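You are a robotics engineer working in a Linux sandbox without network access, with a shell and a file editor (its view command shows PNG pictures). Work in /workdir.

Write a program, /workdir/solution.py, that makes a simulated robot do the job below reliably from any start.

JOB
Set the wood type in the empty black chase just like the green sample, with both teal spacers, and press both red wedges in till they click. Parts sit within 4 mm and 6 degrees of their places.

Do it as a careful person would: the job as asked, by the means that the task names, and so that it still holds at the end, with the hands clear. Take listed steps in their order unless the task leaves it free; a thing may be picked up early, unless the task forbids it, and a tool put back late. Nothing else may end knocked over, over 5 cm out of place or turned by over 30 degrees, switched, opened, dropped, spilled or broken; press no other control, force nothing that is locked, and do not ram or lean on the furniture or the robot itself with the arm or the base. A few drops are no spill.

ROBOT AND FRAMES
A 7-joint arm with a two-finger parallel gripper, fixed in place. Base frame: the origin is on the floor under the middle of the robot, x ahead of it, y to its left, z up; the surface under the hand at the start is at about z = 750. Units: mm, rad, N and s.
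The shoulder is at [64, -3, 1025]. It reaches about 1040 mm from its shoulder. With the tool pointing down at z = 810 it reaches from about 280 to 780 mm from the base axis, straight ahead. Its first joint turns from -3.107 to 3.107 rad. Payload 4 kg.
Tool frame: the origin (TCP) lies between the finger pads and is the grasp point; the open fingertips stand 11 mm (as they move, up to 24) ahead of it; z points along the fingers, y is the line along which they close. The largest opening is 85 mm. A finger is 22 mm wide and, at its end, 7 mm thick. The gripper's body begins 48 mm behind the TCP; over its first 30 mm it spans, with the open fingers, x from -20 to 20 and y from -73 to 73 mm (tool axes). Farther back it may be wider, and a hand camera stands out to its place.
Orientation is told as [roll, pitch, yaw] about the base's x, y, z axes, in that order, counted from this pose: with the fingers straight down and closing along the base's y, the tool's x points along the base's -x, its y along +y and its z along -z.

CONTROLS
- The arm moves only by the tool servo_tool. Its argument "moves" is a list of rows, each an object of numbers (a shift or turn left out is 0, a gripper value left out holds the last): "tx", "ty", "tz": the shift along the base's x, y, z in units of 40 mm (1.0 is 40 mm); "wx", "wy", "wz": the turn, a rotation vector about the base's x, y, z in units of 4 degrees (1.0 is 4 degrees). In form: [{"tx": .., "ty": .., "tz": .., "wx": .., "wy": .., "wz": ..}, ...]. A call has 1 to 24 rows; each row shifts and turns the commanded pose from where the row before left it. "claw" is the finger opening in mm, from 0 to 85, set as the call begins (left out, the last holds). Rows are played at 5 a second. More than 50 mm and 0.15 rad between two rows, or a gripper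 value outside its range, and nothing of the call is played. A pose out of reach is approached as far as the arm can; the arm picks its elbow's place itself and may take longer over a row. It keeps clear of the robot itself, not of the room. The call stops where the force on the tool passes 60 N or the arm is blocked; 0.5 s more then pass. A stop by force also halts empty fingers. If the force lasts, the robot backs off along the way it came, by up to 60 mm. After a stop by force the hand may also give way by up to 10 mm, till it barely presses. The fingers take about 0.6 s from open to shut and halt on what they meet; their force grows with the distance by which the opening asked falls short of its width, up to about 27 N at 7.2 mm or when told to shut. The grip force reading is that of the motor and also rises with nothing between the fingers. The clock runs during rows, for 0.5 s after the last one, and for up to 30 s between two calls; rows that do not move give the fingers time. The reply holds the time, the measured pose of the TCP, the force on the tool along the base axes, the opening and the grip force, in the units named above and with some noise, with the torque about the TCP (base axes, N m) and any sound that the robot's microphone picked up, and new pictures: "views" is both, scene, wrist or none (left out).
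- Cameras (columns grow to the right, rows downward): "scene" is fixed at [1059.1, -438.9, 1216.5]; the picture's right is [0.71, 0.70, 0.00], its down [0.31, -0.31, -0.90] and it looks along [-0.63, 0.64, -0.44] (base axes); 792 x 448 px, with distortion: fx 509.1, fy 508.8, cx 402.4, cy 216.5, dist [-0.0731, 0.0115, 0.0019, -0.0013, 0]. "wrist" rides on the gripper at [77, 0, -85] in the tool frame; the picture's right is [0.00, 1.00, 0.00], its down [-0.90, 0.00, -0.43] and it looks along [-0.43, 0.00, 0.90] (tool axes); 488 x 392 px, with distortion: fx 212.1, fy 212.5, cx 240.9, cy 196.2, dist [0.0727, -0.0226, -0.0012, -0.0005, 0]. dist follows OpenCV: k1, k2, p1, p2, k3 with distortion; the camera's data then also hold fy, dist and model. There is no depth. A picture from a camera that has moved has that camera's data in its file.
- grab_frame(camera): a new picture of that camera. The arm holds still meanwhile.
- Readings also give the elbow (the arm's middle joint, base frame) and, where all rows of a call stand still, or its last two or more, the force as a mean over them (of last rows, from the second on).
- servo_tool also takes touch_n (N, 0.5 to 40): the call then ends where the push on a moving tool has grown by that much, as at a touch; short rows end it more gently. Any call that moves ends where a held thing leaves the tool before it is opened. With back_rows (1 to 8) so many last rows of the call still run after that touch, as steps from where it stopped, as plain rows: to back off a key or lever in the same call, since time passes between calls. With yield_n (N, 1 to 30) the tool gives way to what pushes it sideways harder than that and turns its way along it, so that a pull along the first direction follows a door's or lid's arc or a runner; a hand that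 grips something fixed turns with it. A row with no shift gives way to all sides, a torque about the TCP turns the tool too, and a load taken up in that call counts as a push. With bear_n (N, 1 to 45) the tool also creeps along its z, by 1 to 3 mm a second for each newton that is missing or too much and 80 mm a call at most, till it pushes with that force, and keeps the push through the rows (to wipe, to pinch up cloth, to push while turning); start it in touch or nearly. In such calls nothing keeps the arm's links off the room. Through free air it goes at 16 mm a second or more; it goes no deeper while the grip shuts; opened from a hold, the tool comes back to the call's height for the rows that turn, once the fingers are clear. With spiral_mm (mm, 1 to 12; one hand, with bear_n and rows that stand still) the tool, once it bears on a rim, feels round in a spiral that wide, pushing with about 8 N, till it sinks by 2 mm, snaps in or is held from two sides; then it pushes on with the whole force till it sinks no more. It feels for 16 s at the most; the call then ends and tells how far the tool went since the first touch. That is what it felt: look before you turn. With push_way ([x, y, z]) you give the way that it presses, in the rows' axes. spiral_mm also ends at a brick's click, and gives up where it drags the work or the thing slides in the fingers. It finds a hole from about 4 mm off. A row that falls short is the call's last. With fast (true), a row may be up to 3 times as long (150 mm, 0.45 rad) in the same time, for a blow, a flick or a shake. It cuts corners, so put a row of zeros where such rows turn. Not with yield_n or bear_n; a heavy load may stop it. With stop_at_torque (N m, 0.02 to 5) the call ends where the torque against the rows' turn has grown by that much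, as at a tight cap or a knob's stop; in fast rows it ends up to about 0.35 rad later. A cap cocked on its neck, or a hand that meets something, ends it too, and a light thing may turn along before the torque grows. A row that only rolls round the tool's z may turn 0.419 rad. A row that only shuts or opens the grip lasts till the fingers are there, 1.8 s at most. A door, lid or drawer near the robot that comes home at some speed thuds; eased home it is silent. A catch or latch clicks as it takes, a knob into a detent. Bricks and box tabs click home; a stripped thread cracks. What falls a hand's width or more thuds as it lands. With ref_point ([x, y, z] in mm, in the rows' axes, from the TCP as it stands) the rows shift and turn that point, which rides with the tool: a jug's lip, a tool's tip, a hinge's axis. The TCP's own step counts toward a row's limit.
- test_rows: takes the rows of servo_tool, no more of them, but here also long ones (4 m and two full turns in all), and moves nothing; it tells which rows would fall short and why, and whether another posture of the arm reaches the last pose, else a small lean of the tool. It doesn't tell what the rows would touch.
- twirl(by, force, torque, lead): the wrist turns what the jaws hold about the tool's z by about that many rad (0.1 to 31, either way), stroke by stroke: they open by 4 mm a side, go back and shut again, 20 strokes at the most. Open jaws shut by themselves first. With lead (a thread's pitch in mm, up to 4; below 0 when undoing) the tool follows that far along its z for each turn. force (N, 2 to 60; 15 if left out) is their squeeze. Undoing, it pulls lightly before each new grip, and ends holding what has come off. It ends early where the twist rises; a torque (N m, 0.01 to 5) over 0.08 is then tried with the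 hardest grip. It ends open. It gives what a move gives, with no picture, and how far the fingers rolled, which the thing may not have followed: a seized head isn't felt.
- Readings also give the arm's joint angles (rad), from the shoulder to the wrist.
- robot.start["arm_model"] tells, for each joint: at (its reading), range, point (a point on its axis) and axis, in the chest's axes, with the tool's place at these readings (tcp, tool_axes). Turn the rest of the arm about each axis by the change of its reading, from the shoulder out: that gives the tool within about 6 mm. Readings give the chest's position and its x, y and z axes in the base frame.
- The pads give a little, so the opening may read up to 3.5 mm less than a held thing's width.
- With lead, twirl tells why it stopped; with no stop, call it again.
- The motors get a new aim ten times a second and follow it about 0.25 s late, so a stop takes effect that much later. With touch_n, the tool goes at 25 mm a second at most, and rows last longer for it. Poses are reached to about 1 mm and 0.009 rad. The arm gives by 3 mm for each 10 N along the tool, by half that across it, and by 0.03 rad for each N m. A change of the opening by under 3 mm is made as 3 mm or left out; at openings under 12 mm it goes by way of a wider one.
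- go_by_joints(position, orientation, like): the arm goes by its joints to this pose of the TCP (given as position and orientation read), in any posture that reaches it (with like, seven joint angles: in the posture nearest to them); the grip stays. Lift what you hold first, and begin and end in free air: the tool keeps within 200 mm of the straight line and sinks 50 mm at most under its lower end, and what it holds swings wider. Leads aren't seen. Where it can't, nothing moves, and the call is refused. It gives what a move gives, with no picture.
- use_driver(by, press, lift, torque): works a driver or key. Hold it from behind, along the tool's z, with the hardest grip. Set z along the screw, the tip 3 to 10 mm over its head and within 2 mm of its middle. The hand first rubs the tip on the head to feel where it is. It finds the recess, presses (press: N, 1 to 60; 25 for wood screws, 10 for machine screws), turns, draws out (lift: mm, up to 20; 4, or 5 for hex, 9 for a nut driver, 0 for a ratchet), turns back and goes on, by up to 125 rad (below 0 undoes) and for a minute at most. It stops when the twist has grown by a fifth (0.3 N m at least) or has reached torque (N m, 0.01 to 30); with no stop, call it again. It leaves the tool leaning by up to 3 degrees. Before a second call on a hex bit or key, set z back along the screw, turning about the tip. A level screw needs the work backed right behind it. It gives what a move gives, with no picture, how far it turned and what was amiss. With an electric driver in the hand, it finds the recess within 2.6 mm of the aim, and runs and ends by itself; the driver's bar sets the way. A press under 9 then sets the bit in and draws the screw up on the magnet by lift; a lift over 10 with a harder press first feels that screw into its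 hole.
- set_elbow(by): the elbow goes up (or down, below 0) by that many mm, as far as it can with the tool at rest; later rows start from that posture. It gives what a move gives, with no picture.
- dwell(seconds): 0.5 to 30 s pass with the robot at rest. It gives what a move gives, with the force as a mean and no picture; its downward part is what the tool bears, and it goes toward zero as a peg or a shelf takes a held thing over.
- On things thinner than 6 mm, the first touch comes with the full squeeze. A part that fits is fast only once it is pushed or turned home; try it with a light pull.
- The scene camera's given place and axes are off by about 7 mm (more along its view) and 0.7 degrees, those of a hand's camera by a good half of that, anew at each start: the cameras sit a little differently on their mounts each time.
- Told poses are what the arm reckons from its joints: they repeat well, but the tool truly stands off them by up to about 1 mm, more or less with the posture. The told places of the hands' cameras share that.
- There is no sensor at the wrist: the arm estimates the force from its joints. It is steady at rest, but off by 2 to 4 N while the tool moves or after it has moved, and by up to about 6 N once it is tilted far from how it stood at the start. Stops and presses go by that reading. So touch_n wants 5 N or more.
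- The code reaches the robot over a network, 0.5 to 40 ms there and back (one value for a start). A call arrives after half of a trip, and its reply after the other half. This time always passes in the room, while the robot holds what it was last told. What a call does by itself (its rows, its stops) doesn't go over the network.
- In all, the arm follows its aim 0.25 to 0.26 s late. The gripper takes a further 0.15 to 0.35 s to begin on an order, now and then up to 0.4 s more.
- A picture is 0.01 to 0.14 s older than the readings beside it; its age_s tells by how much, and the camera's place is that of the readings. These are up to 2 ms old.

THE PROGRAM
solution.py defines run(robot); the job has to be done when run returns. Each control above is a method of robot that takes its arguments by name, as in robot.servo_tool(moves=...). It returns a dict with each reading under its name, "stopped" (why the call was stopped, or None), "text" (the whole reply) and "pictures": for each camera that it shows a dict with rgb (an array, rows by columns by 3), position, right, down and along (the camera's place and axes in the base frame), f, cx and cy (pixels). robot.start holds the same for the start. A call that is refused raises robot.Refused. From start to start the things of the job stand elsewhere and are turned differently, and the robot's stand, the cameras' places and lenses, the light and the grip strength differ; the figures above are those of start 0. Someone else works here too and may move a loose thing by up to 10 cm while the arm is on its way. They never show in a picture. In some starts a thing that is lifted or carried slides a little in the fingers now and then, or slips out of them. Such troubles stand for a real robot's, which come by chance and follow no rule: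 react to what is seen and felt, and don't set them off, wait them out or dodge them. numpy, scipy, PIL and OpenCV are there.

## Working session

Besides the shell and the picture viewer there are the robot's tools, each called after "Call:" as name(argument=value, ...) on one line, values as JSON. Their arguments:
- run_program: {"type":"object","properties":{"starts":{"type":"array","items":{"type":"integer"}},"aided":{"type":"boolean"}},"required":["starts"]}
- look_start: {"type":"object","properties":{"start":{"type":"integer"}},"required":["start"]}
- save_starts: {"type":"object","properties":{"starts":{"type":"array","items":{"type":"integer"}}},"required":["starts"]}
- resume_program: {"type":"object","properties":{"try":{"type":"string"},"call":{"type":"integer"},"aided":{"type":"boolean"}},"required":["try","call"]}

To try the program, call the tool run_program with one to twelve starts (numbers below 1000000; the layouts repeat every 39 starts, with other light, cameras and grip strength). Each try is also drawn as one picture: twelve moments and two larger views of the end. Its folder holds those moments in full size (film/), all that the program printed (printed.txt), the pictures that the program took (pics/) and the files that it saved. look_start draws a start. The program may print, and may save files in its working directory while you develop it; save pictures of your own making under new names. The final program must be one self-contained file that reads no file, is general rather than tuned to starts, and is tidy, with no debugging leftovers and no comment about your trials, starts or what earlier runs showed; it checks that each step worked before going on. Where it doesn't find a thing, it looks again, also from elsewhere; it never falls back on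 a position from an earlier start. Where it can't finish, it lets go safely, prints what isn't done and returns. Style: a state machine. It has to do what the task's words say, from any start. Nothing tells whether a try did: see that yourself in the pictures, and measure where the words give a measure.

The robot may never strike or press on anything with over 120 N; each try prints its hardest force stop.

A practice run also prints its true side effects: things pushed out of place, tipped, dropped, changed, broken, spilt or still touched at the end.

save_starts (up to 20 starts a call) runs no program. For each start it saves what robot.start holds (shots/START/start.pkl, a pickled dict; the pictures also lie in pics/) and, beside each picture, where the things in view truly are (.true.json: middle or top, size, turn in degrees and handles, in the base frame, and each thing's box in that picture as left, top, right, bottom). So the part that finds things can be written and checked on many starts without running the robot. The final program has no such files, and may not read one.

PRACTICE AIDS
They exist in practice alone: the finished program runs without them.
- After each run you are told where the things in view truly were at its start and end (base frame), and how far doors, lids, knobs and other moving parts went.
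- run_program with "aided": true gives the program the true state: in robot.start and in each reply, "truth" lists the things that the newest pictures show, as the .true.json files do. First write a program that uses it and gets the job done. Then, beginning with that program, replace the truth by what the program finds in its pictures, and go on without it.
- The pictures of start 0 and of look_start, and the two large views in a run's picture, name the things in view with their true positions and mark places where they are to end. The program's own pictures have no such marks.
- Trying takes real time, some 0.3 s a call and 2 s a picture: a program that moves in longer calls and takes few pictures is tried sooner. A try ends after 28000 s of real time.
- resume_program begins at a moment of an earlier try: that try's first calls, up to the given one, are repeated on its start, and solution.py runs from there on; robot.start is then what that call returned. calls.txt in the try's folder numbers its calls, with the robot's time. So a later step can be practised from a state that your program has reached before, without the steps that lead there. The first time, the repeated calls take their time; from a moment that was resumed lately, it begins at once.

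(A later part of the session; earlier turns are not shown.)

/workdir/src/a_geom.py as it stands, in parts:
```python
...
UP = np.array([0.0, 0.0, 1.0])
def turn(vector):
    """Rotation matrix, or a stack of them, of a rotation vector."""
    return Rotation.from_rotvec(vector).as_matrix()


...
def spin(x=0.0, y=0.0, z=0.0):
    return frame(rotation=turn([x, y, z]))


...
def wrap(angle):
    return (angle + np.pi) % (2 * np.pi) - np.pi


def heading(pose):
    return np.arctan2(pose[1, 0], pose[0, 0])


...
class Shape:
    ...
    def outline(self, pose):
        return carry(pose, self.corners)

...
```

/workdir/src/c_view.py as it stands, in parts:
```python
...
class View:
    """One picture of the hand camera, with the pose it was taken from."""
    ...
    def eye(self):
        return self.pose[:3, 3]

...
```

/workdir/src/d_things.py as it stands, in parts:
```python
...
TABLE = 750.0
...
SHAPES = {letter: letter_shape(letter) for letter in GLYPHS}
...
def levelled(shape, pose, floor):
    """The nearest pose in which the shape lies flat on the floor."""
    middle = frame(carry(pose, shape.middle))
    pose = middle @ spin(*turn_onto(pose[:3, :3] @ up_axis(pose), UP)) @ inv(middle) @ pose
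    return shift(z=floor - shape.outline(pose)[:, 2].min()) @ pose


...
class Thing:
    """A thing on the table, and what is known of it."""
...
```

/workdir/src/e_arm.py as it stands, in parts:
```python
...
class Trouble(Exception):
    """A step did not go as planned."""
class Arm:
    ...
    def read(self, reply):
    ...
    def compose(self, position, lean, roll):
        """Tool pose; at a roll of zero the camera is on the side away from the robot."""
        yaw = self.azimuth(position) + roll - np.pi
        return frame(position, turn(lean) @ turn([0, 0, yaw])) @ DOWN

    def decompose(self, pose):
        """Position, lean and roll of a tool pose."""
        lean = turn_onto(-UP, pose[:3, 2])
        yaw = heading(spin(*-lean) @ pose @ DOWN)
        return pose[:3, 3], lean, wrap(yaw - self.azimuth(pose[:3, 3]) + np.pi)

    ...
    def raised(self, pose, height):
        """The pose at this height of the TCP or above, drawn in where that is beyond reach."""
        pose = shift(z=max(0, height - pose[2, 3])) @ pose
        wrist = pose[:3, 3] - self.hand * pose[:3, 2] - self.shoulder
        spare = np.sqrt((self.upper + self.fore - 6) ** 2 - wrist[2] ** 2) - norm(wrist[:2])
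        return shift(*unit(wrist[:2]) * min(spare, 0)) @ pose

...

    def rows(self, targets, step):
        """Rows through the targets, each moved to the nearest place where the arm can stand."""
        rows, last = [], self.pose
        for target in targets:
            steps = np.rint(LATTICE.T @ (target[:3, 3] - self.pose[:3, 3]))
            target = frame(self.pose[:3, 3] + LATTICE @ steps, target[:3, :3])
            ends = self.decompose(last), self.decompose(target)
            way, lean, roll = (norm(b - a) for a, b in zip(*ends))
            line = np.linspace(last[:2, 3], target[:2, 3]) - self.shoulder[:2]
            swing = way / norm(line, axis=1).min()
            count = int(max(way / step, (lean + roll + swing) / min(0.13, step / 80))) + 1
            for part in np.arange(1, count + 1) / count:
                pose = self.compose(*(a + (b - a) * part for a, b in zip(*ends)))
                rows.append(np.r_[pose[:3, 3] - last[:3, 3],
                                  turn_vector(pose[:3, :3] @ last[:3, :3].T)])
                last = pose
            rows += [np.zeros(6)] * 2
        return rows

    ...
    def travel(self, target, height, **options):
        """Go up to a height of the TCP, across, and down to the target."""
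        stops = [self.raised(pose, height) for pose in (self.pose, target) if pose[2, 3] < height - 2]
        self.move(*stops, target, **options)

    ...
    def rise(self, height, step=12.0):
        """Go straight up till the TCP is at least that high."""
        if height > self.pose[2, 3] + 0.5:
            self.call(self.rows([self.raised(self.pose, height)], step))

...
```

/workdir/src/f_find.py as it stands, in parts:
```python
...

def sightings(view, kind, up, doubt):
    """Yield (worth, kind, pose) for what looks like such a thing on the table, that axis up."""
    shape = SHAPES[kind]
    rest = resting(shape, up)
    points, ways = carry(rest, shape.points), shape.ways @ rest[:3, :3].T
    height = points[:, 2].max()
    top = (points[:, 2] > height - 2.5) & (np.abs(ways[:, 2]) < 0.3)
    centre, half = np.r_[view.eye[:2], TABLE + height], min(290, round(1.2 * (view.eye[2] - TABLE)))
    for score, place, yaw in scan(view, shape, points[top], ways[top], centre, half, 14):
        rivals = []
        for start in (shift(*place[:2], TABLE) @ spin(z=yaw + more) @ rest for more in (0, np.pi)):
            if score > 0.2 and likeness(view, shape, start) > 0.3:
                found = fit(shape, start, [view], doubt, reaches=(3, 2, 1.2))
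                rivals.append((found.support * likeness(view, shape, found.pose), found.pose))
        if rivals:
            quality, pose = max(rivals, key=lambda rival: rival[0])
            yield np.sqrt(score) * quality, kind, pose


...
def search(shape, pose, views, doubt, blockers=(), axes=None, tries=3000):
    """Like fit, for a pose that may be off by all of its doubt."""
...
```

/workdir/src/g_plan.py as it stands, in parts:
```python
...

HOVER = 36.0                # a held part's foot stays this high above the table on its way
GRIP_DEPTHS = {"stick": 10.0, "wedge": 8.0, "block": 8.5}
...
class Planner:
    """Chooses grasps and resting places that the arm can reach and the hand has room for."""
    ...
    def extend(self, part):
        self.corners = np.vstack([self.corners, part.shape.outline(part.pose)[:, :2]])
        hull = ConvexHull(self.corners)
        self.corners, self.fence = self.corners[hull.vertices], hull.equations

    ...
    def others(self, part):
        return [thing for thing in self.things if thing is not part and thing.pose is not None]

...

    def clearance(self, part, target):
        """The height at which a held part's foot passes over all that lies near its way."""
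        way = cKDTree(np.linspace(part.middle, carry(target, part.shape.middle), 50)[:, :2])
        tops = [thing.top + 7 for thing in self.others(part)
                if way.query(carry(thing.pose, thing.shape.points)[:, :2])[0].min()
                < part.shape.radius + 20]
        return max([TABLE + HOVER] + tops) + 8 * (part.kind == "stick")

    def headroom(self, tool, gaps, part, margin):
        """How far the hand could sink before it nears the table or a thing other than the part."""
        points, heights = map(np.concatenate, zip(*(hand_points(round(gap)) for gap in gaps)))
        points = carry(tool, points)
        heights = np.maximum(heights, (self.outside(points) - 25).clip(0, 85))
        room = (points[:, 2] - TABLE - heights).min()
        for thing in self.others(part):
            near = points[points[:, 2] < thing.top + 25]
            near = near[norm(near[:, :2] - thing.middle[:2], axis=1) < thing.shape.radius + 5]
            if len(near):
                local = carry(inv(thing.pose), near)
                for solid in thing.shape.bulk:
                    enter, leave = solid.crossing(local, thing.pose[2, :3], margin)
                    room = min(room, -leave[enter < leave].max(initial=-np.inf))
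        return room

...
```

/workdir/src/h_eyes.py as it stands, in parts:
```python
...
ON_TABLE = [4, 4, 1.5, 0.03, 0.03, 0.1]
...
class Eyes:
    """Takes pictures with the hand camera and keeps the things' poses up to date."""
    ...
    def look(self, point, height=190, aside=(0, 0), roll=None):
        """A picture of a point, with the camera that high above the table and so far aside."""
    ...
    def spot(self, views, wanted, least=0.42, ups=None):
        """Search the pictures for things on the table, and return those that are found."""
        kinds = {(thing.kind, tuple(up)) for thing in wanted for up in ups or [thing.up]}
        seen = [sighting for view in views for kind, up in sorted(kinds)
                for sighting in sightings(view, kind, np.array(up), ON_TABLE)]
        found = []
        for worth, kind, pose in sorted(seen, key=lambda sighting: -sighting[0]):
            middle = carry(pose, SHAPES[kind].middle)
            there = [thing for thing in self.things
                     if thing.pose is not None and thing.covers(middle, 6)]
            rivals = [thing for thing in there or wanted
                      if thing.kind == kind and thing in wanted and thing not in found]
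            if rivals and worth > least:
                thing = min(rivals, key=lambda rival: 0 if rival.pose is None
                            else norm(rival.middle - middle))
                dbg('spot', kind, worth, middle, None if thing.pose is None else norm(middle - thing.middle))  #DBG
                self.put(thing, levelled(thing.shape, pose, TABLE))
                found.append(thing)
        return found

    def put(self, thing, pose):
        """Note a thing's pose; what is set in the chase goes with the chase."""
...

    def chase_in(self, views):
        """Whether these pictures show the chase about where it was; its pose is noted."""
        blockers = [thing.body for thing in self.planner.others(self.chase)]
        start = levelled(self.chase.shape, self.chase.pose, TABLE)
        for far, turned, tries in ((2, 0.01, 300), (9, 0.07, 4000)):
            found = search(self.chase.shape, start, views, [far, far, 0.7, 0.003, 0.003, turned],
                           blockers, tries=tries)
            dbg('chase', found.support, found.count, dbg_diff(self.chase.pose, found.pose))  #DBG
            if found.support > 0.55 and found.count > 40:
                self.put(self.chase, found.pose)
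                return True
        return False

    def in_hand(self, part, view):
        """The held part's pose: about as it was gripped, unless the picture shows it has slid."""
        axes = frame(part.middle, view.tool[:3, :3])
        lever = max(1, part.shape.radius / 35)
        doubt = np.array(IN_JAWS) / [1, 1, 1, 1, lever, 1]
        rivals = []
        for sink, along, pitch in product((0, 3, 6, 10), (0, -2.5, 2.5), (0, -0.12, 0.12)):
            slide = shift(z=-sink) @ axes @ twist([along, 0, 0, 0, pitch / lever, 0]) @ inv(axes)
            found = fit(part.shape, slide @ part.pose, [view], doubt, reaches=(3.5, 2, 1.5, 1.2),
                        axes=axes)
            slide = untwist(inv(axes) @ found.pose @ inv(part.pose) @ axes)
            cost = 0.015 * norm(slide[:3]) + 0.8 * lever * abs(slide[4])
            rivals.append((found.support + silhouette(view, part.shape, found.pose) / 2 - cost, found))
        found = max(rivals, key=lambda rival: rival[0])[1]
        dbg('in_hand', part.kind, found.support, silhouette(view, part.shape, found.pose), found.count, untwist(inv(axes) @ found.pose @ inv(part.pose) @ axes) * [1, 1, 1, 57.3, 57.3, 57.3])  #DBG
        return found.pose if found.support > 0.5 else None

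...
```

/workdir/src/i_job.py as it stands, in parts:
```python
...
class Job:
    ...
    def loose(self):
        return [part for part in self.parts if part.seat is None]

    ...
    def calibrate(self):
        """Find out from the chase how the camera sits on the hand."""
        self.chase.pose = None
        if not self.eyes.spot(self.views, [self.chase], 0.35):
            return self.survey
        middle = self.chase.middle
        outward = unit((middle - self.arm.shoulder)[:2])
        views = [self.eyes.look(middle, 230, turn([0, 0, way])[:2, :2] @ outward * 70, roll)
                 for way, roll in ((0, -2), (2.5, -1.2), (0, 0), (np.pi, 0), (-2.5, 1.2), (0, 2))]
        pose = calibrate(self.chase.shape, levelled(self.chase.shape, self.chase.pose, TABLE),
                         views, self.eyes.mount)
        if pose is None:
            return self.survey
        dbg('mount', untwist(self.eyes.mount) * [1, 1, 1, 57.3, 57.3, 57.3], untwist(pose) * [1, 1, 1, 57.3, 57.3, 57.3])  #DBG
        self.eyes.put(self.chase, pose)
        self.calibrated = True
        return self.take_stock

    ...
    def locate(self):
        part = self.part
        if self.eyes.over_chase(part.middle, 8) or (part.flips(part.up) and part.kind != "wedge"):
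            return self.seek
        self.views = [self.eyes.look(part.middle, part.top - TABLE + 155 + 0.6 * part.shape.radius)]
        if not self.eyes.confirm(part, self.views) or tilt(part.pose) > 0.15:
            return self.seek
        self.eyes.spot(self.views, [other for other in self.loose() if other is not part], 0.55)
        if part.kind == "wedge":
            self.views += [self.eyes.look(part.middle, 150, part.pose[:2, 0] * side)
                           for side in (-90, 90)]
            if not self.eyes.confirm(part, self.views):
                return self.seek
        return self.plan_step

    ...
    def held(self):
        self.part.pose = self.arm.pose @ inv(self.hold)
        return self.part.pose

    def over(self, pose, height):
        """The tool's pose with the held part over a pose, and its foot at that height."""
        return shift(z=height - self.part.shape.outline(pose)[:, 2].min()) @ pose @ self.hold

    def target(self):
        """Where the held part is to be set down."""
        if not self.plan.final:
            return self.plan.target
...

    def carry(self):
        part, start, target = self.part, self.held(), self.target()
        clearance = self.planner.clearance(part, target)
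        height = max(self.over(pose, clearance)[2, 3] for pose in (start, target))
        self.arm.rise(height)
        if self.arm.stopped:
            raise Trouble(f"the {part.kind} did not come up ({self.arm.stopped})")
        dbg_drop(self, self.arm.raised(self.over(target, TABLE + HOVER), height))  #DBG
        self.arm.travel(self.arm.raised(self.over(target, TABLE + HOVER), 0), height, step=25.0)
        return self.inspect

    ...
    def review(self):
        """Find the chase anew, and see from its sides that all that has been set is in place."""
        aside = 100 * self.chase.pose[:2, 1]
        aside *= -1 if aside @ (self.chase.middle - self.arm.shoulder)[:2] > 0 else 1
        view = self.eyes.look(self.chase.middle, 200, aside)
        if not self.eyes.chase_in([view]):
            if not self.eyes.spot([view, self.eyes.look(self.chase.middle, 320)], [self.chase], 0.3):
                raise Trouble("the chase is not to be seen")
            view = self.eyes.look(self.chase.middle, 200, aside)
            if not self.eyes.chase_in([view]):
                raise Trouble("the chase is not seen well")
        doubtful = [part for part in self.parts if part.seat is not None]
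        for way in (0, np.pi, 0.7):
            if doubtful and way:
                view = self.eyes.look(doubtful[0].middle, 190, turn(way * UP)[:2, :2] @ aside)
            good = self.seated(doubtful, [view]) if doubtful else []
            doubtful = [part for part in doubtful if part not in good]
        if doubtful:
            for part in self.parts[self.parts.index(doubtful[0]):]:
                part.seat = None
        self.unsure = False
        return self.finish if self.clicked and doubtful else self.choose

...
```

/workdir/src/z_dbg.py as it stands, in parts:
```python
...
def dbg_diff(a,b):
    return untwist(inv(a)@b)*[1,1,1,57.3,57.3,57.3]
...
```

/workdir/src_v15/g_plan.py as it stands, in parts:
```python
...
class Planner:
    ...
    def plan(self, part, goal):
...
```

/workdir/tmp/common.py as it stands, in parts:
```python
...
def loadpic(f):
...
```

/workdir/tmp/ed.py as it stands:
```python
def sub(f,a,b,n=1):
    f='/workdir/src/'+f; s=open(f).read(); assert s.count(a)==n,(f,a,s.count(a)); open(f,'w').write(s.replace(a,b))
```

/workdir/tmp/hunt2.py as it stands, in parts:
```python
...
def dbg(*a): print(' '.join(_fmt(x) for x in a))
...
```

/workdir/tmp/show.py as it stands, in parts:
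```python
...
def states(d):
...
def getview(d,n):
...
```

View /workdir/runs/019_start87/film.png

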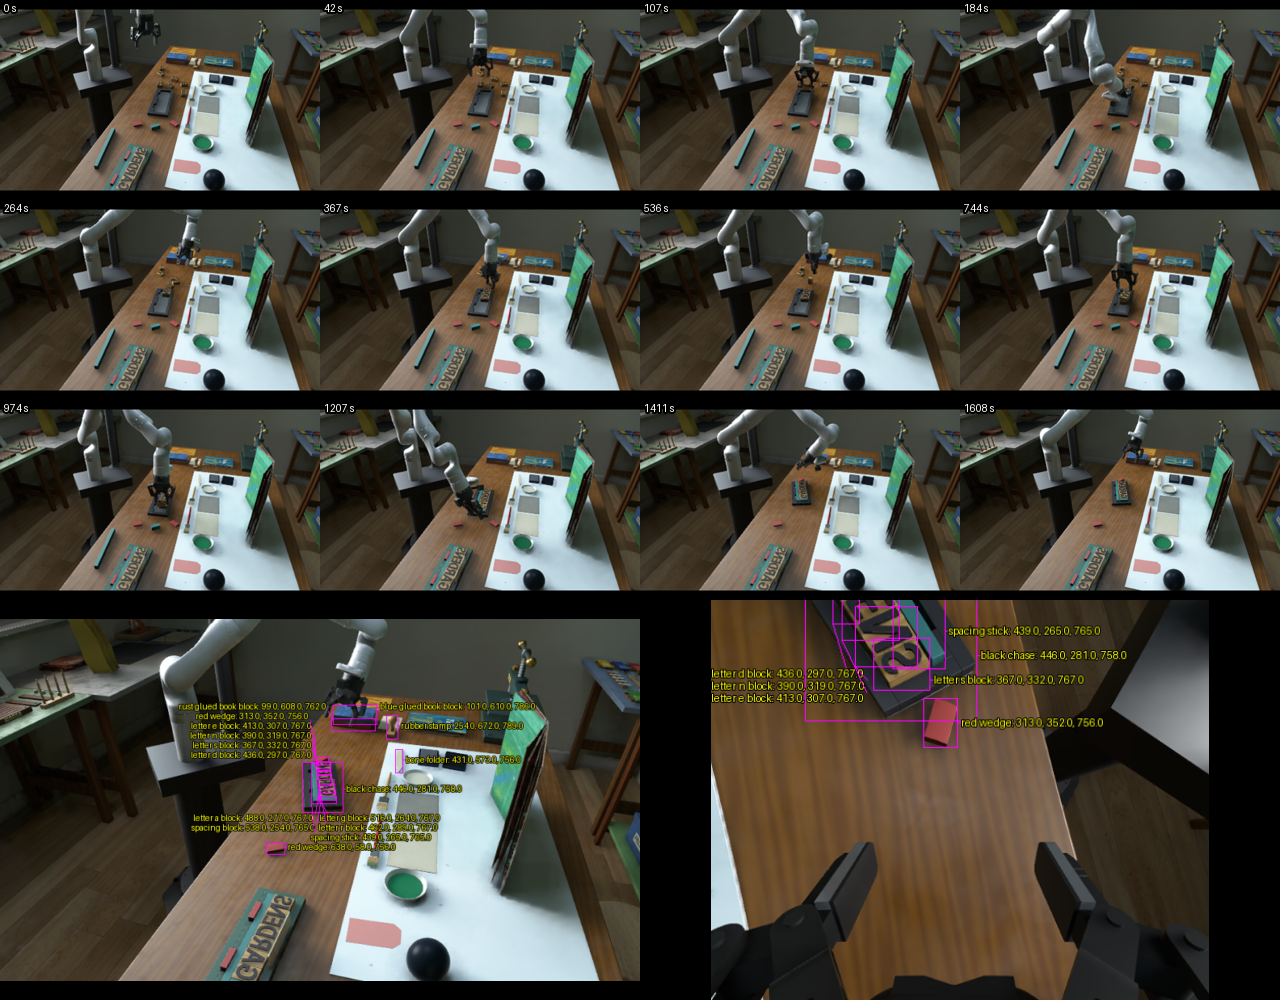

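```bash
cd /workdir && sed -n 885,985p runs/019_start87/debug.txt | grep -v " hunt" | cut -c1-190
```

```text
measure N 1 flat sup 0.92 0.89 133 worst 0.93 col 1.00 d [-0.3 0.4 -0.6 0.0 -0.1 0.3]
seat N 0.83 [-0.3 0.4 -0.6 0.0 -0.1 0.3]
measure E 1 flat sup 0.98 0.96 191 worst 0.98 col 1.00 d [0.1 0.4 -0.5 0.0 -0.1 -0.3]
seat E 0.74 [0.1 0.4 -0.5 0.0 -0.1 -0.3]
measure D 1 flat sup 0.92 0.90 219 worst 0.92 col 1.00 d [-0.2 0.2 -0.5 0.0 -0.1 0.5]
seat D 0.68 [-0.2 0.2 -0.5 0.0 -0.1 0.5]
measure R 1 flat sup 0.91 0.90 222 worst 0.91 col 0.99 d [-0.4 0.1 -0.4 0.0 -0.1 0.2]
seat R 0.66 [-0.4 0.1 -0.4 0.0 -0.1 0.2]
measure A 1 flat sup 0.89 0.93 217 worst 0.96 col 1.00 d [-0.2 -0.1 -0.4 0.0 -0.1 -0.1]
seat A 0.55 [-0.2 -0.1 -0.4 0.0 -0.1 -0.1]
measure G 1 flat sup 0.89 0.89 217 worst 0.86 col 0.99 d [-0.1 -0.2 -0.4 0.0 -0.1 -1.2]
seat G 0.83 [-0.1 -0.2 -0.4 0.0 -0.1 -1.2]
measure block 1 flat sup 0.88 0.89 80 worst 0.88 col 1.00 d [0.3 -0.7 -0.3 0.0 -0.1 -0.3]
seat block 0.91 [0.3 -0.7 -0.3 0.0 -0.1 -0.3]
measure stick 1 flat sup 0.97 0.99 178 worst 0.98 col 1.00 d [0.6 -2.9 -0.5 0.0 -0.1 -0.2]
seat stick 3.42 [0.6 -2.9 -0.5 0.0 -0.1 -0.2]
snap 143 cpu 294.51
chase 0.98 337 [0.1 0.8 -1.4 0.3 0.0 -0.2]
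measure S 1 flat sup 0.97 0.99 195 worst 0.97 col 0.99 d [0.4 0.0 0.6 -0.2 -0.1 0.0]
seat S 0.87 [0.4 0.0 0.6 -0.2 -0.1 0.0]
== choose stick
== locate wedge
snap 144 cpu 294.83
measure wedge 1 flat sup 0.95 0.99 110 worst 0.97 col 1.00 d [0.1 0.0 -1.1 -0.0 0.4 0.0]
snap 145 cpu 295.06
snap 146 cpu 295.09
measure wedge 3 flat sup 0.75 0.83 397 worst 0.87 col 1.00 d [0.1 0.1 0.0 0.0 -0.5 -0.0]
== plan_step wedge
measure wedge 3 flat sup 0.75 0.84 397 worst 0.86 col 1.00 d [-0.0 0.0 -0.0 -0.0 0.0 -0.0]
measure wedge 3 flat sup 0.79 0.81 396 worst 0.71 col 1.00 d [-0.0 -0.1 -0.1 0.0 0.1 -0.0]
ends wedge [(0.751, 397), (0.793, 396)]
plan -1.53 False 55.74 [0.0 -20.1 25.9 35.2 -35.2 84.9] [344.5 373.9 750.0 0.0 0.0 90.0]
== approach wedge
snap 147 cpu 296.51
measure wedge 4 flat sup 0.80 0.81 555 worst 0.76 col 1.00 d [-0.0 -0.1 -0.0 -0.0 -0.2 0.0]
== grip wedge
grip 40.00 [0.4 -0.1 -0.0 -0.1 -0.2 -0.2] [-1.1 0.2 0.8]
== carry wedge
TROUBLE forced drop 
== recover wedge
== seek wedge
snap 148 cpu 297.03
snap 149 cpu 297.07
snap 150 cpu 297.11
snap 151 cpu 297.14
measure wedge 4 flat sup 0.81 0.81 711 worst 0.76 col 1.00 d [0.1 0.2 0.0 0.0 -0.1 0.5]
== plan_step wedge
measure wedge 4 flat sup 0.81 0.81 711 worst 0.76 col 1.00 d [-0.0 0.0 0.0 0.0 0.0 -0.0]
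measure wedge 4 flat sup 0.68 0.70 699 worst 0.75 col 1.00 d [-0.1 -0.3 -0.2 -0.0 0.5 -0.0]
ends wedge [(0.813, 711), (0.675, 699)]
plan -2.28 False 55.74 [0.0 20.8 25.1 -39.0 39.0 83.8] [344.5 373.9 750.0 0.0 0.0 45.0]
== approach wedge
snap 152 cpu 307.69
measure wedge 5 flat sup 0.80 0.81 870 worst 0.76 col 1.00 d [-0.0 0.1 -0.0 -0.0 -0.1 0.0]
== grip wedge
REPLY stopped in row 6: the force on the tool changed by as much as was asked; the commanded pose now lies on the row's line, as far along as the tool got None t 1269.20 [326.7 355.9 788.9] 
TROUBLE the fingers met something beside the wedge 
== recover wedge
== seek wedge
snap 153 cpu 308.88
snap 154 cpu 308.90
snap 155 cpu 308.93
snap 156 cpu 308.96
measure wedge 4 flat sup 0.83 0.84 657 worst 0.91 col 1.00 d [0.1 0.5 -0.2 3.1 -0.2 0.7]
== plan_step wedge
measure wedge 4 flat sup 0.83 0.84 657 worst 0.90 col 1.00 d [-0.0 -0.0 0.0 -0.0 0.0 -0.0]
measure wedge 4 flat sup 0.69 0.75 661 worst 0.62 col 1.00 d [0.0 -0.1 0.1 -0.0 -0.1 -0.0]
ends wedge [(0.831, 657), (0.691, 661)]
plan -2.28 False 55.74 [0.0 20.8 25.1 -39.0 39.0 83.8] [344.5 373.9 750.0 0.0 0.0 45.0]
== approach wedge
snap 157 cpu 318.62
measure wedge 5 flat sup 0.80 0.80 816 worst 0.83 col 1.00 d [-0.0 0.0 -0.0 -0.0 -0.0 -0.0]
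== grip wedge
REPLY stopped in row 5: the force on the tool changed by as much as was asked; the commanded pose now lies on the row's line, as far along as the tool got None t 1305.70 [326.8 357.2 788.8] 
TROUBLE the fingers met something beside the wedge 
== recover wedge
== seek wedge
```

```bash
cd /workdir && python tmp/show.py '019_start87' 1 1 143 144 146 147 148 149 150 151; sed -n '/^ *5[0-9][0-9] /p' runs/019_start87/calls.txt | head -3; grep -n "" runs/019_start87/calls.txt | sed -n 1,3p | cut -c1-200
```

```text
500 1176.5 s servo_tool
501 1177.6 s servo_tool
502 1179.3 s servo_tool
1:1 5.5 s servo_tool
2:2 8.0 s servo_tool
3:3 8.0 s grab_frame
```

View /workdir/tmp/a.png

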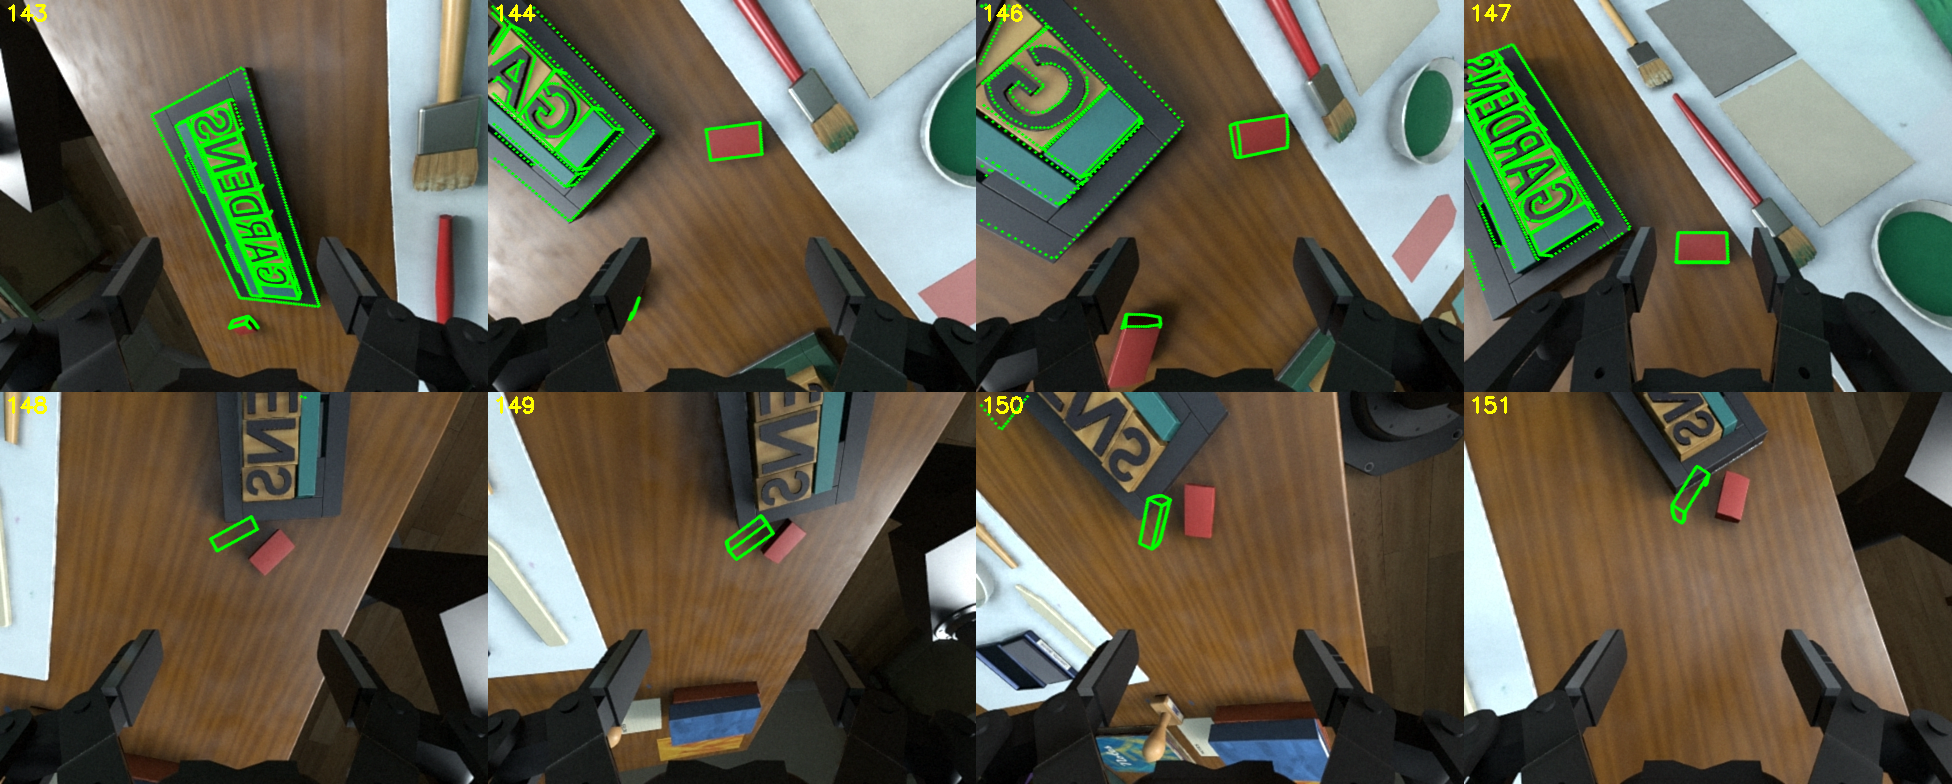

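```bash
cd /workdir && ls runs | tr '\n' ' '; cat > tmp/t3.py <<'E'
__name__='x'; exec(open('/workdir/tmp/hunt2.py').read())
del SHAPES['chase'].swatches[1:]
for d in sorted(glob.glob('/workdir/runs/01[4-9]*')):
    if not os.path.exists(d+'/states.pkl'): continue
    try: S,fs=states(d)
    except Exception as e: print(d,e); continue
    if d[-2:] in globals().setdefault('seen_',set()): continue
    seen_.add(d[-2:])
    P=[P for kk,P,_ in S[-1][4] if kk=='chase'][0]; P0=[P for kk,P,_ in S[18][4] if kk=='chase'][0]
    good,bad=[0],[0]
    for n in range(1,11):
        v=View(loadpic(fs[n-1]),S[n-1][2],np.eye(4))
        for w,k,Q in sightings(v,'chase',UP,ON_TABLE):
            ok=norm(Q[:2,3]-P0[:2,3])<15 and abs(wrap(heading(Q)-heading(P0)))<0.2
            (good if ok else bad).append(w)
    print(d[-11:],np.round(sorted(good)[::-1][:3],2),np.round(sorted(bad)[::-1][:3],2),flush=True)
E
python tmp/t3.py
```

```text
002_start1 004_start0 005_start0 006_start0 007_start0 008_start0 009_start20 010_start0 011_start30 011_start56 011_start67 012_start41 012_start42 012_start46 012_start51 012_start54 012_start55 012_start59 012_start62 012_start67 012_start69 012_start73 012_start75 013_start41 013_start59 014_start41 015_start78 015_start79 015_start80 015_start81 015_start82 015_start83 015_start84 015_start85 015_start86 015_start87 015_start88 015_start89 016_start80 016_start82 016_start84 016_start87 017_start80 017_start82 017_start84 017_start87 018_start80 018_start84 018_start87 019_start80 019_start84 019_start85 019_start87 015_start78 [0.62 0.61 0.56] [0.41 0.29 0.28]
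015_start79 [0.74 0.72 0.66] [0.35 0.27 0.23]
015_start80 [0.69 0.66 0.54] [0.34 0.29 0.29]
015_start81 [0.62 0.61 0.57] [0.41 0.39 0.29]
015_start82 [0.79 0.66 0.52] [0.42 0.41 0.37]
015_start83 [0.6  0.57 0.52] [0.42 0.38 0.27]
015_start84 [0.7  0.7  0.66] [0.43 0.38 0.24]
015_start85 [0.82 0.73 0.61] [0.44 0.35 0.35]
015_start86 [0.59 0.57 0.4 ] [0.37 0.34 0.29]
015_start87 [0.67 0.61 0.6 ] [0.36 0.28 0.25]
015_start88 [0.76 0.73 0.73] [0.34 0.32 0.27]
015_start89 [0.69 0.62 0.62] [0.37 0.35 0.3 ]
```

```bash
cd /workdir && sed -i "s/(good if ok else bad).append(w)/(good if ok else bad).append(w)\n            if not ok and w>0.33: print('   ',n,round(w,2),Q[:2,3]-P0[:2,3],round(np.degrees(wrap(heading(Q)-heading(P0)))))/" tmp/t3.py && python tmp/t3.py > tmp/t3a.txt & cd /workdir; sleep 1; sed '/^del SHAPES/d' tmp/t3.py > tmp/t3b.py; python tmp/t3b.py > tmp/t3b.txt; wait; cat tmp/t3a.txt; echo; cat tmp/t3b.txt
```

```text
    2 0.41 [ 298.903 -290.831] -161
015_start78 [0.62 0.61 0.56] [0.41 0.29 0.28]
    1 0.35 [ 296.326 -314.556] 178
015_start79 [0.74 0.72 0.66] [0.35 0.27 0.23]
    2 0.34 [ 292.344 -275.357] -162
015_start80 [0.69 0.66 0.54] [0.34 0.29 0.29]
    1 0.41 [ 325.585 -314.473] -1
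    2 0.39 [ 323.759 -306.44 ] 180
015_start81 [0.62 0.61 0.57] [0.41 0.39 0.29]
    1 0.37 [ 375.577 -317.685] 145
    2 0.42 [ 375.258 -316.333] -35
    10 0.41 [ -3.331 -16.171] -1
015_start82 [0.79 0.66 0.52] [0.42 0.41 0.37]
    1 0.38 [ 320.17  -308.835] -179
    2 0.42 [ 324.678 -297.873] -179
015_start83 [0.6  0.57 0.52] [0.42 0.38 0.27]
    1 0.38 [ 329.991 -335.394] 159
    2 0.43 [ 330.815 -332.265] 159
015_start84 [0.7  0.7  0.66] [0.43 0.38 0.24]
    1 0.35 [ 354.457 -316.222] 122
    2 0.44 [ 357.835 -312.865] 121
    9 0.35 [101.592  27.407] 0
015_start85 [0.82 0.73 0.61] [0.44 0.35 0.35]
    2 0.37 [ 260.506 -276.596] 175
    8 0.34 [-16.08   13.327] 0
015_start86 [0.59 0.57 0.4 ] [0.37 0.34 0.29]
    2 0.36 [ 334.103 -315.235] 173
015_start87 [0.67 0.61 0.6 ] [0.36 0.28 0.25]
    1 0.34 [ 297.346 -310.035] 175
015_start88 [0.76 0.73 0.73] [0.34 0.32 0.27]
    1 0.35 [ 333.488 -270.129] 91
    2 0.37 [ 332.084 -268.185] -90
015_start89 [0.69 0.62 0.62] [0.37 0.35 0.3 ]

015_start78 [0.62 0.6  0.56] [0.19 0.12 0.1 ]
015_start79 [0.74 0.69 0.64] [0.22 0.07 0.07]
015_start80 [0.69 0.66 0.53] [0.1  0.1  0.08]
015_start81 [0.62 0.57 0.51] [0.21 0.1  0.1 ]
015_start82 [0.79 0.66 0.52] [0.29 0.13 0.12]
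015_start83 [0.6  0.57 0.52] [0.15 0.12 0.09]
015_start84 [0.7  0.7  0.66] [0.22 0.11 0.11]
015_start85 [0.82 0.73 0.61] [0.2  0.2  0.13]
015_start86 [0.59 0.54 0.39] [0.31 0.16 0.07]
015_start87 [0.67 0.6  0.6 ] [0.2  0.15 0.09]
015_start88 [0.76 0.73 0.69] [0.13 0.12 0.1 ]
015_start89 [0.67 0.62 0.62] [0.18 0.13 0.13]
```

```bash
cd /workdir && python - <<'E'
exec(open('/workdir/tmp/ed.py').read())
# arm.between
sub('e_arm.py','''    def rows(self, targets, step):''','''    def between(self, start, end, count):
        """That many tool poses on the way from one to another, the last being the end."""
        ends = self.decompose(start), self.decompose(end)
        return [self.compose(*(a + (b - a) * part for a, b in zip(*ends)))
                for part in np.arange(1, count + 1) / count]

    def rows(self, targets, step):''')
sub('e_arm.py','''            ends = self.decompose(last), self.decompose(target)
            way, lean, roll = (norm(b - a) for a, b in zip(*ends))
''','''            way, lean, roll = (norm(b - a) for a, b in zip(*map(self.decompose, (last, target))))
''')
sub('e_arm.py','''            for part in np.arange(1, count + 1) / count:
                pose = self.compose(*(a + (b - a) * part for a, b in zip(*ends)))
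                rows.append''','''            for pose in self.between(last, target, count):
                rows.append''')
s=open('src/g_plan.py').read()
a=s.index('    def clearance('); b=s.index('    def headroom(')
s=s[:a]+'''    def clearance(self, part, hold, end):
        """The TCP's height at which the hand and the held part pass over all near their way."""
        tools = [self.arm.pose, *self.arm.between(self.arm.pose, end, 24)]
        poses = [tool @ inv(hold) for tool in tools]
        way = cKDTree(np.vstack([carry(pose, part.shape.points)[:, :2] for pose in poses]))
        floor = max([TABLE + 22] + [
            thing.top + 12 for thing in self.others(part)
            if way.query(carry(thing.pose, thing.shape.points)[:, :2])[0].min() < 25])
        floor += 6 * (part.kind == "stick")
        return max(tool[2, 3] + max(floor - part.shape.outline(pose)[:, 2].min(),
                                    10 - self.headroom(tool, [self.arm.gap], part, 3.0))
                   for tool, pose in zip(tools, poses))

'''+s[b:]
open('src/g_plan.py','w').write(s)
sub('g_plan.py',"HOVER = 36.0                # a held part's foot stays this high above the table on its way","HOVER = 36.0                # a held part's foot waits this high above the table, over the chase")
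sub('i_job.py','''        part, start, target = self.part, self.held(), self.target()
        clearance = self.planner.clearance(part, target)
        height = max(self.over(pose, clearance)[2, 3] for pose in (start, target))
        self.arm.rise(height)
''','''        part = self.part
        end = self.over(self.target(), TABLE + (HOVER if self.plan.final else 22))
        height = max(self.planner.clearance(part, self.hold, end), end[2, 3])
        dbg('carry at', height - self.arm.pose[2, 3], height - end[2, 3])  #DBG
        self.arm.rise(height)
''')
sub('i_job.py','self.arm.raised(self.over(target, TABLE + HOVER), height))  #DBG','self.arm.raised(end, height))  #DBG')
sub('i_job.py','self.arm.travel(self.arm.raised(self.over(target, TABLE + HOVER), 0), height, step=25.0)','self.arm.travel(self.arm.raised(end, 0), height, step=25.0)')
# sightings by shape
sub('f_find.py','''def sightings(view, kind, up, doubt):
    """Yield (worth, kind, pose) for what looks like such a thing on the table, that axis up."""
    shape = SHAPES[kind]
''','''def sightings(view, shape, up, doubt):
    """Yield (worth, pose) for what looks like this shape on the table, with that axis up."""
''')
sub('f_find.py','yield np.sqrt(score) * quality, kind, pose','yield np.sqrt(score) * quality, pose')
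sub('h_eyes.py','''        seen = [sighting for view in views for kind, up in sorted(kinds)
                for sighting in sightings(view, kind, np.array(up), ON_TABLE)]''','''        seen = [(worth, kind, pose) for view in views for kind, up in sorted(kinds)
                for worth, pose in sightings(view, SHAPES[kind], np.array(up), ON_TABLE)]''')
s=open('src/h_eyes.py').read()
a=s.index('    def chase_in('); b=s.index('    def in_hand(')
s=s[:a]+'''    def chase_in(self, views, pose=None):
        """Whether the pictures show the chase about where it was, or near the pose given."""
        start = levelled(self.chase.shape, self.chase.pose if pose is None else pose, TABLE)
        blockers = [(thing.shape, thing.pose if thing.seat is None else start @ thing.seat)
                    for thing in self.planner.others(self.chase)]
        for far, turned, tries in ((2, 0.01, 300), (9, 0.07, 4000)):
            found = search(self.chase.shape, start, views, [far, far, 0.7, 0.003, 0.003, turned],
                           blockers, tries=tries)
            dbg('chase', found.support, found.count, dbg_diff(self.chase.pose, found.pose))  #DBG
            if found.support > 0.55 and found.count > 40:
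                self.put(self.chase, found.pose)
                return True
        return False

    def across_chase(self, point, way):
        """A slanting picture of a point of the chase, from its side nearer the robot or so far round."""
        aside = 100 * self.chase.pose[:3, 1]
        aside *= -1 if aside @ (self.chase.middle - self.arm.shoulder) > 0 else 1
        return self.look(point, 195, (turn(way * UP) @ aside)[:2])

    def find_chase(self):
        """Find the chase where it was, or else near there; returns a picture from its side."""
        chase, rails = self.chase, copy.copy(self.chase.shape)
        rails.swatches = rails.swatches[:1]         # type may hide the bed
        for height in (330, 280, 0):
            view = self.across_chase(chase.middle, 0)
            if self.chase_in([view]):
                return view
            if height:
                view = self.look(chase.middle, height)
                for _, pose in sorted(sightings(view, rails, UP, ON_TABLE), key=lambda seen: -seen[0]):
                    pose = pose @ spin(z=np.pi * (pose[:3, 0] @ chase.pose[:3, 0] < 0))
                    if norm(pose[:3, 3] - chase.middle) < 170 and self.chase_in([view], pose):
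                        break
        raise Trouble("the chase is not to be seen")

'''+s[b:]
open('src/h_eyes.py','w').write(s)
s=open('src/i_job.py').read()
a=s.index('        aside = 100 * self.chase.pose[:2, 1]'); b=s.index('        doubtful = [part for part in self.parts if part.seat')
s=s[:a]+'        view = self.eyes.find_chase()\n'+s[b:]
open('src/i_job.py','w').write(s)
sub('i_job.py','view = self.eyes.look(doubtful[0].middle, 190, turn(way * UP)[:2, :2] @ aside)','view = self.eyes.across_chase(doubtful[0].middle, way)')
sub('i_job.py','''            return self.survey
        return self.seek if part in self.loose() else self.choose''','''            return self.survey
        self.eyes.find_chase()
        return self.seek if part in self.loose() else self.choose''')
E
./mk.sh
cat > tmp/t4.py <<'E'
__name__='x'; exec(open('/workdir/tmp/hunt2.py').read())
rails=copy.copy(SHAPES['chase']); rails.swatches=rails.swatches[:1]
d='/workdir/runs/019_start87'; S,fs=states(d)
for n in (139,140,141,142,143):
    v=getview(d,n)
    things=[]
    for kk,P,seat in S[n-1][4]:
        t=Thing(kk); t.pose=P; things.append(t)
        if seat: t.seat=inv(things[0].pose)@P
    pl=Planner(None,things); eyes=Eyes(None,pl,things[0]); pl.extend(things[0])
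    P0=things[0].pose
    print(n,v.eye-things[0].middle)
    for w,pose in sorted(sightings(v,rails,UP,ON_TABLE),key=lambda s:-s[0])[:3]:
        pose = pose @ spin(z=np.pi * (pose[:3, 0] @ P0[:3, 0] < 0))
        print('  ',round(w,2),dbg_diff(P0,pose),eyes.chase_in([v],pose))
E
python tmp/t4.py
```

```text
139 [ 245.48  -409.014  154.442]
chase 0.46 208 [373.4 -126.5 2.3 -0.2 -0.2 3.0]
chase 0.52 205 [367.1 -126.8 2.4 -0.2 -0.2 3.0]
   0.12 [ 373.474 -126.278    0.276    2.02     1.87     2.615] False
chase 0.42 286 [313.6 -216.0 2.4 -0.2 -0.2 3.0]
chase 0.42 286 [313.8 -216.0 2.5 -0.2 -0.2 3.0]
   0.09 [ 313.278 -217.334    1.573    0.337    0.984    3.066] False
chase 0.41 285 [437.8 -209.5 3.4 -0.2 -0.2 3.0]
chase 0.45 285 [438.3 -209.5 3.7 -0.2 -0.2 3.0]
   0.08 [ 435.888 -211.345    2.509   -2.438   -2.125    2.362] False
140 [-72.561  41.199 145.246]
chase 0.65 206 [-109.6 0.7 0.5 -0.2 -0.1 -0.0]
   0.26 [-110.065    0.865    1.1     -2.239   -0.18    -0.058] True
141 [-85.848  48.209 167.565]
142 [-59.277 -76.094 188.915]
chase 0.52 281 [49.7 157.3 0.2 0.0 -0.1 -3.5]
chase 0.51 280 [49.7 157.3 0.2 0.0 -0.1 -3.5]
   0.22 [ 49.661 156.85   -0.35   -0.795  -0.289  -3.696] False
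143 [ -0.571 145.842 176.789]
chase 0.97 294 [0.1 0.8 -1.4 0.3 0.0 -0.2]
   0.53 [ 0.123  0.988 -1.084  0.496  0.186 -0.319] True
chase 0.71 216 [-109.9 -0.2 -0.2 -0.2 -0.0 0.0]
   0.27 [-106.246    1.34    -1.035    0.266    0.4     -0.433] True
chase 0.53 218 [74.7 102.4 1.2 -0.1 -0.1 -0.0]
chase 0.54 213 [83.6 102.3 1.0 -0.1 -0.1 -0.1]
   0.19 [-33.439 102.529  -1.713   0.77   -3.022   0.847] False
```

```bash
cd /workdir && cat runs/01[5-9]*/debug.txt | grep "^chase " | awk '{print $2}' | sort -n | uniq -c | head -40; grep -n -B6 "^chase 0.[0-6]" runs/01[7-9]*/debug.txt | grep "chase\|==" | head -40 | cut -c1-150
```

```text
      1 0.61
      1 0.65
      2 0.67
      1 0.68
      1 0.69
      3 0.70
      2 0.71
      4 0.72
      2 0.73
      7 0.74
      8 0.75
      3 0.76
     15 0.77
     10 0.78
     12 0.79
     16 0.80
     14 0.81
     19 0.82
     26 0.83
     19 0.84
     16 0.85
     33 0.86
     17 0.87
     31 0.88
     17 0.89
     22 0.90
     28 0.91
     25 0.92
     28 0.93
     28 0.94
     29 0.95
     30 0.96
     33 0.97
     33 0.98
     48 0.99
     18 1.00
runs/019_start84/debug.txt-887-== grip wedge
runs/019_start84/debug.txt-889-== carry wedge
runs/019_start84/debug.txt-890-== inspect wedge
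runs/019_start84/debug.txt:893:chase 0.65 289 [0.3 0.2 0.4 0.1 -0.0 0.3]
runs/019_start84/debug.txt-1016-== verify wedge
runs/019_start84/debug.txt:1018:chase 0.61 292 [-2.0 0.1 -0.3 0.1 0.1 0.0]
```

```bash
cd /workdir && cat runs/01[7-9]*/debug.txt | awk '/^== /{s=$2} /^chase /{print s,$2}' | sort | awk '{c[$1]++; if(c[$1]<=8) printf "%s %s; ",$1,$2} END{for(k in c) print k,c[k]}'; sed -n 1005,1030p runs/019_start84/debug.txt | cut -c1-170
```

```text
inspect 0.65; inspect 0.72; inspect 0.74; inspect 0.75; inspect 0.76; inspect 0.77; inspect 0.77; inspect 0.77; plan_step 0.87; plan_step 0.88; plan_step 0.92; review 0.74; review 0.75; review 0.75; review 0.77; review 0.77; review 0.77; review 0.78; review 0.79; verify 0.61; verify 0.70; verify 0.75; verify 0.77; verify 0.79; verify 0.80; verify 0.80; verify 0.80; verify 72
plan_step 3
inspect 84
review 168
snap 161 cpu 315.60
in_hand wedge 0.92 0.97 159 [-1.2 1.1 0.3 -0.5 -0.5 0.4]
chase 0.83 211 [0.7 -0.3 -1.3 0.2 -0.2 -0.1]
== insert wedge
drop 5.38
leg [-3.0 3.3 16.8 -0.0 9.2 -0.1] [0.2 0.4 0.3] None [-2.4 1.0 0.1]
leg [-2.3 0.3 16.9 -0.0 9.2 -0.1] [-0.3 -0.3 0.1] None [-2.7 -0.5 -0.2]
leg [-2.3 0.4 11.9 -0.0 9.2 -0.1] [-0.4 -0.2 0.1] None [-2.5 -0.4 -0.3]
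leg [0.7 -0.6 12.0 -0.0 9.2 -0.1] [0.6 -0.0 0.0] None [-2.1 -0.5 -0.7]
leg [1.1 0.7 5.8 0.0 -0.3 -0.0] [-0.7 -0.5 -0.5] None [-2.5 0.1 1.6]
leg [-0.1 -0.2 5.6 0.2 0.2 -0.0] [0.3 -0.0 -0.2] None [-2.6 0.6 2.1]
== verify wedge
snap 162 cpu 316.39
chase 0.61 292 [-2.0 0.1 -0.3 0.1 0.1 0.0]
measure wedge 1 flat sup 0.79 0.74 100 worst 0.87 col 1.00 d [1.0 0.5 1.5 -0.1 0.0 -0.6]
seat wedge 2.82 [1.0 0.5 2.5 -0.1 0.0 -0.6]
== choose wedge
== review wedge
snap 163 cpu 316.77
chase 0.99 308 [1.5 0.5 1.3 -0.2 0.1 0.1]
chase 0.99 308 [0.0 -0.0 -0.0 0.0 0.0 0.0]
measure S 1 flat sup 0.85 0.85 188 worst 0.85 col 1.00 d [0.0 -0.1 0.1 0.1 -0.1 0.1]
seat S 0.27 [0.0 -0.1 0.1 0.1 -0.1 0.1]
measure N 1 FREE sup 0.87 0.97 213 worst 0.97 col 1.00 d [-0.4 -0.0 -0.0 0.1 0.4 0.1]
seat N 0.43 [-0.4 -0.0 -0.0 0.1 0.4 0.1]
measure E 1 flat sup 0.97 0.97 185 worst 0.96 col 1.00 d [0.8 -0.2 0.2 0.1 -0.1 -0.5]
```

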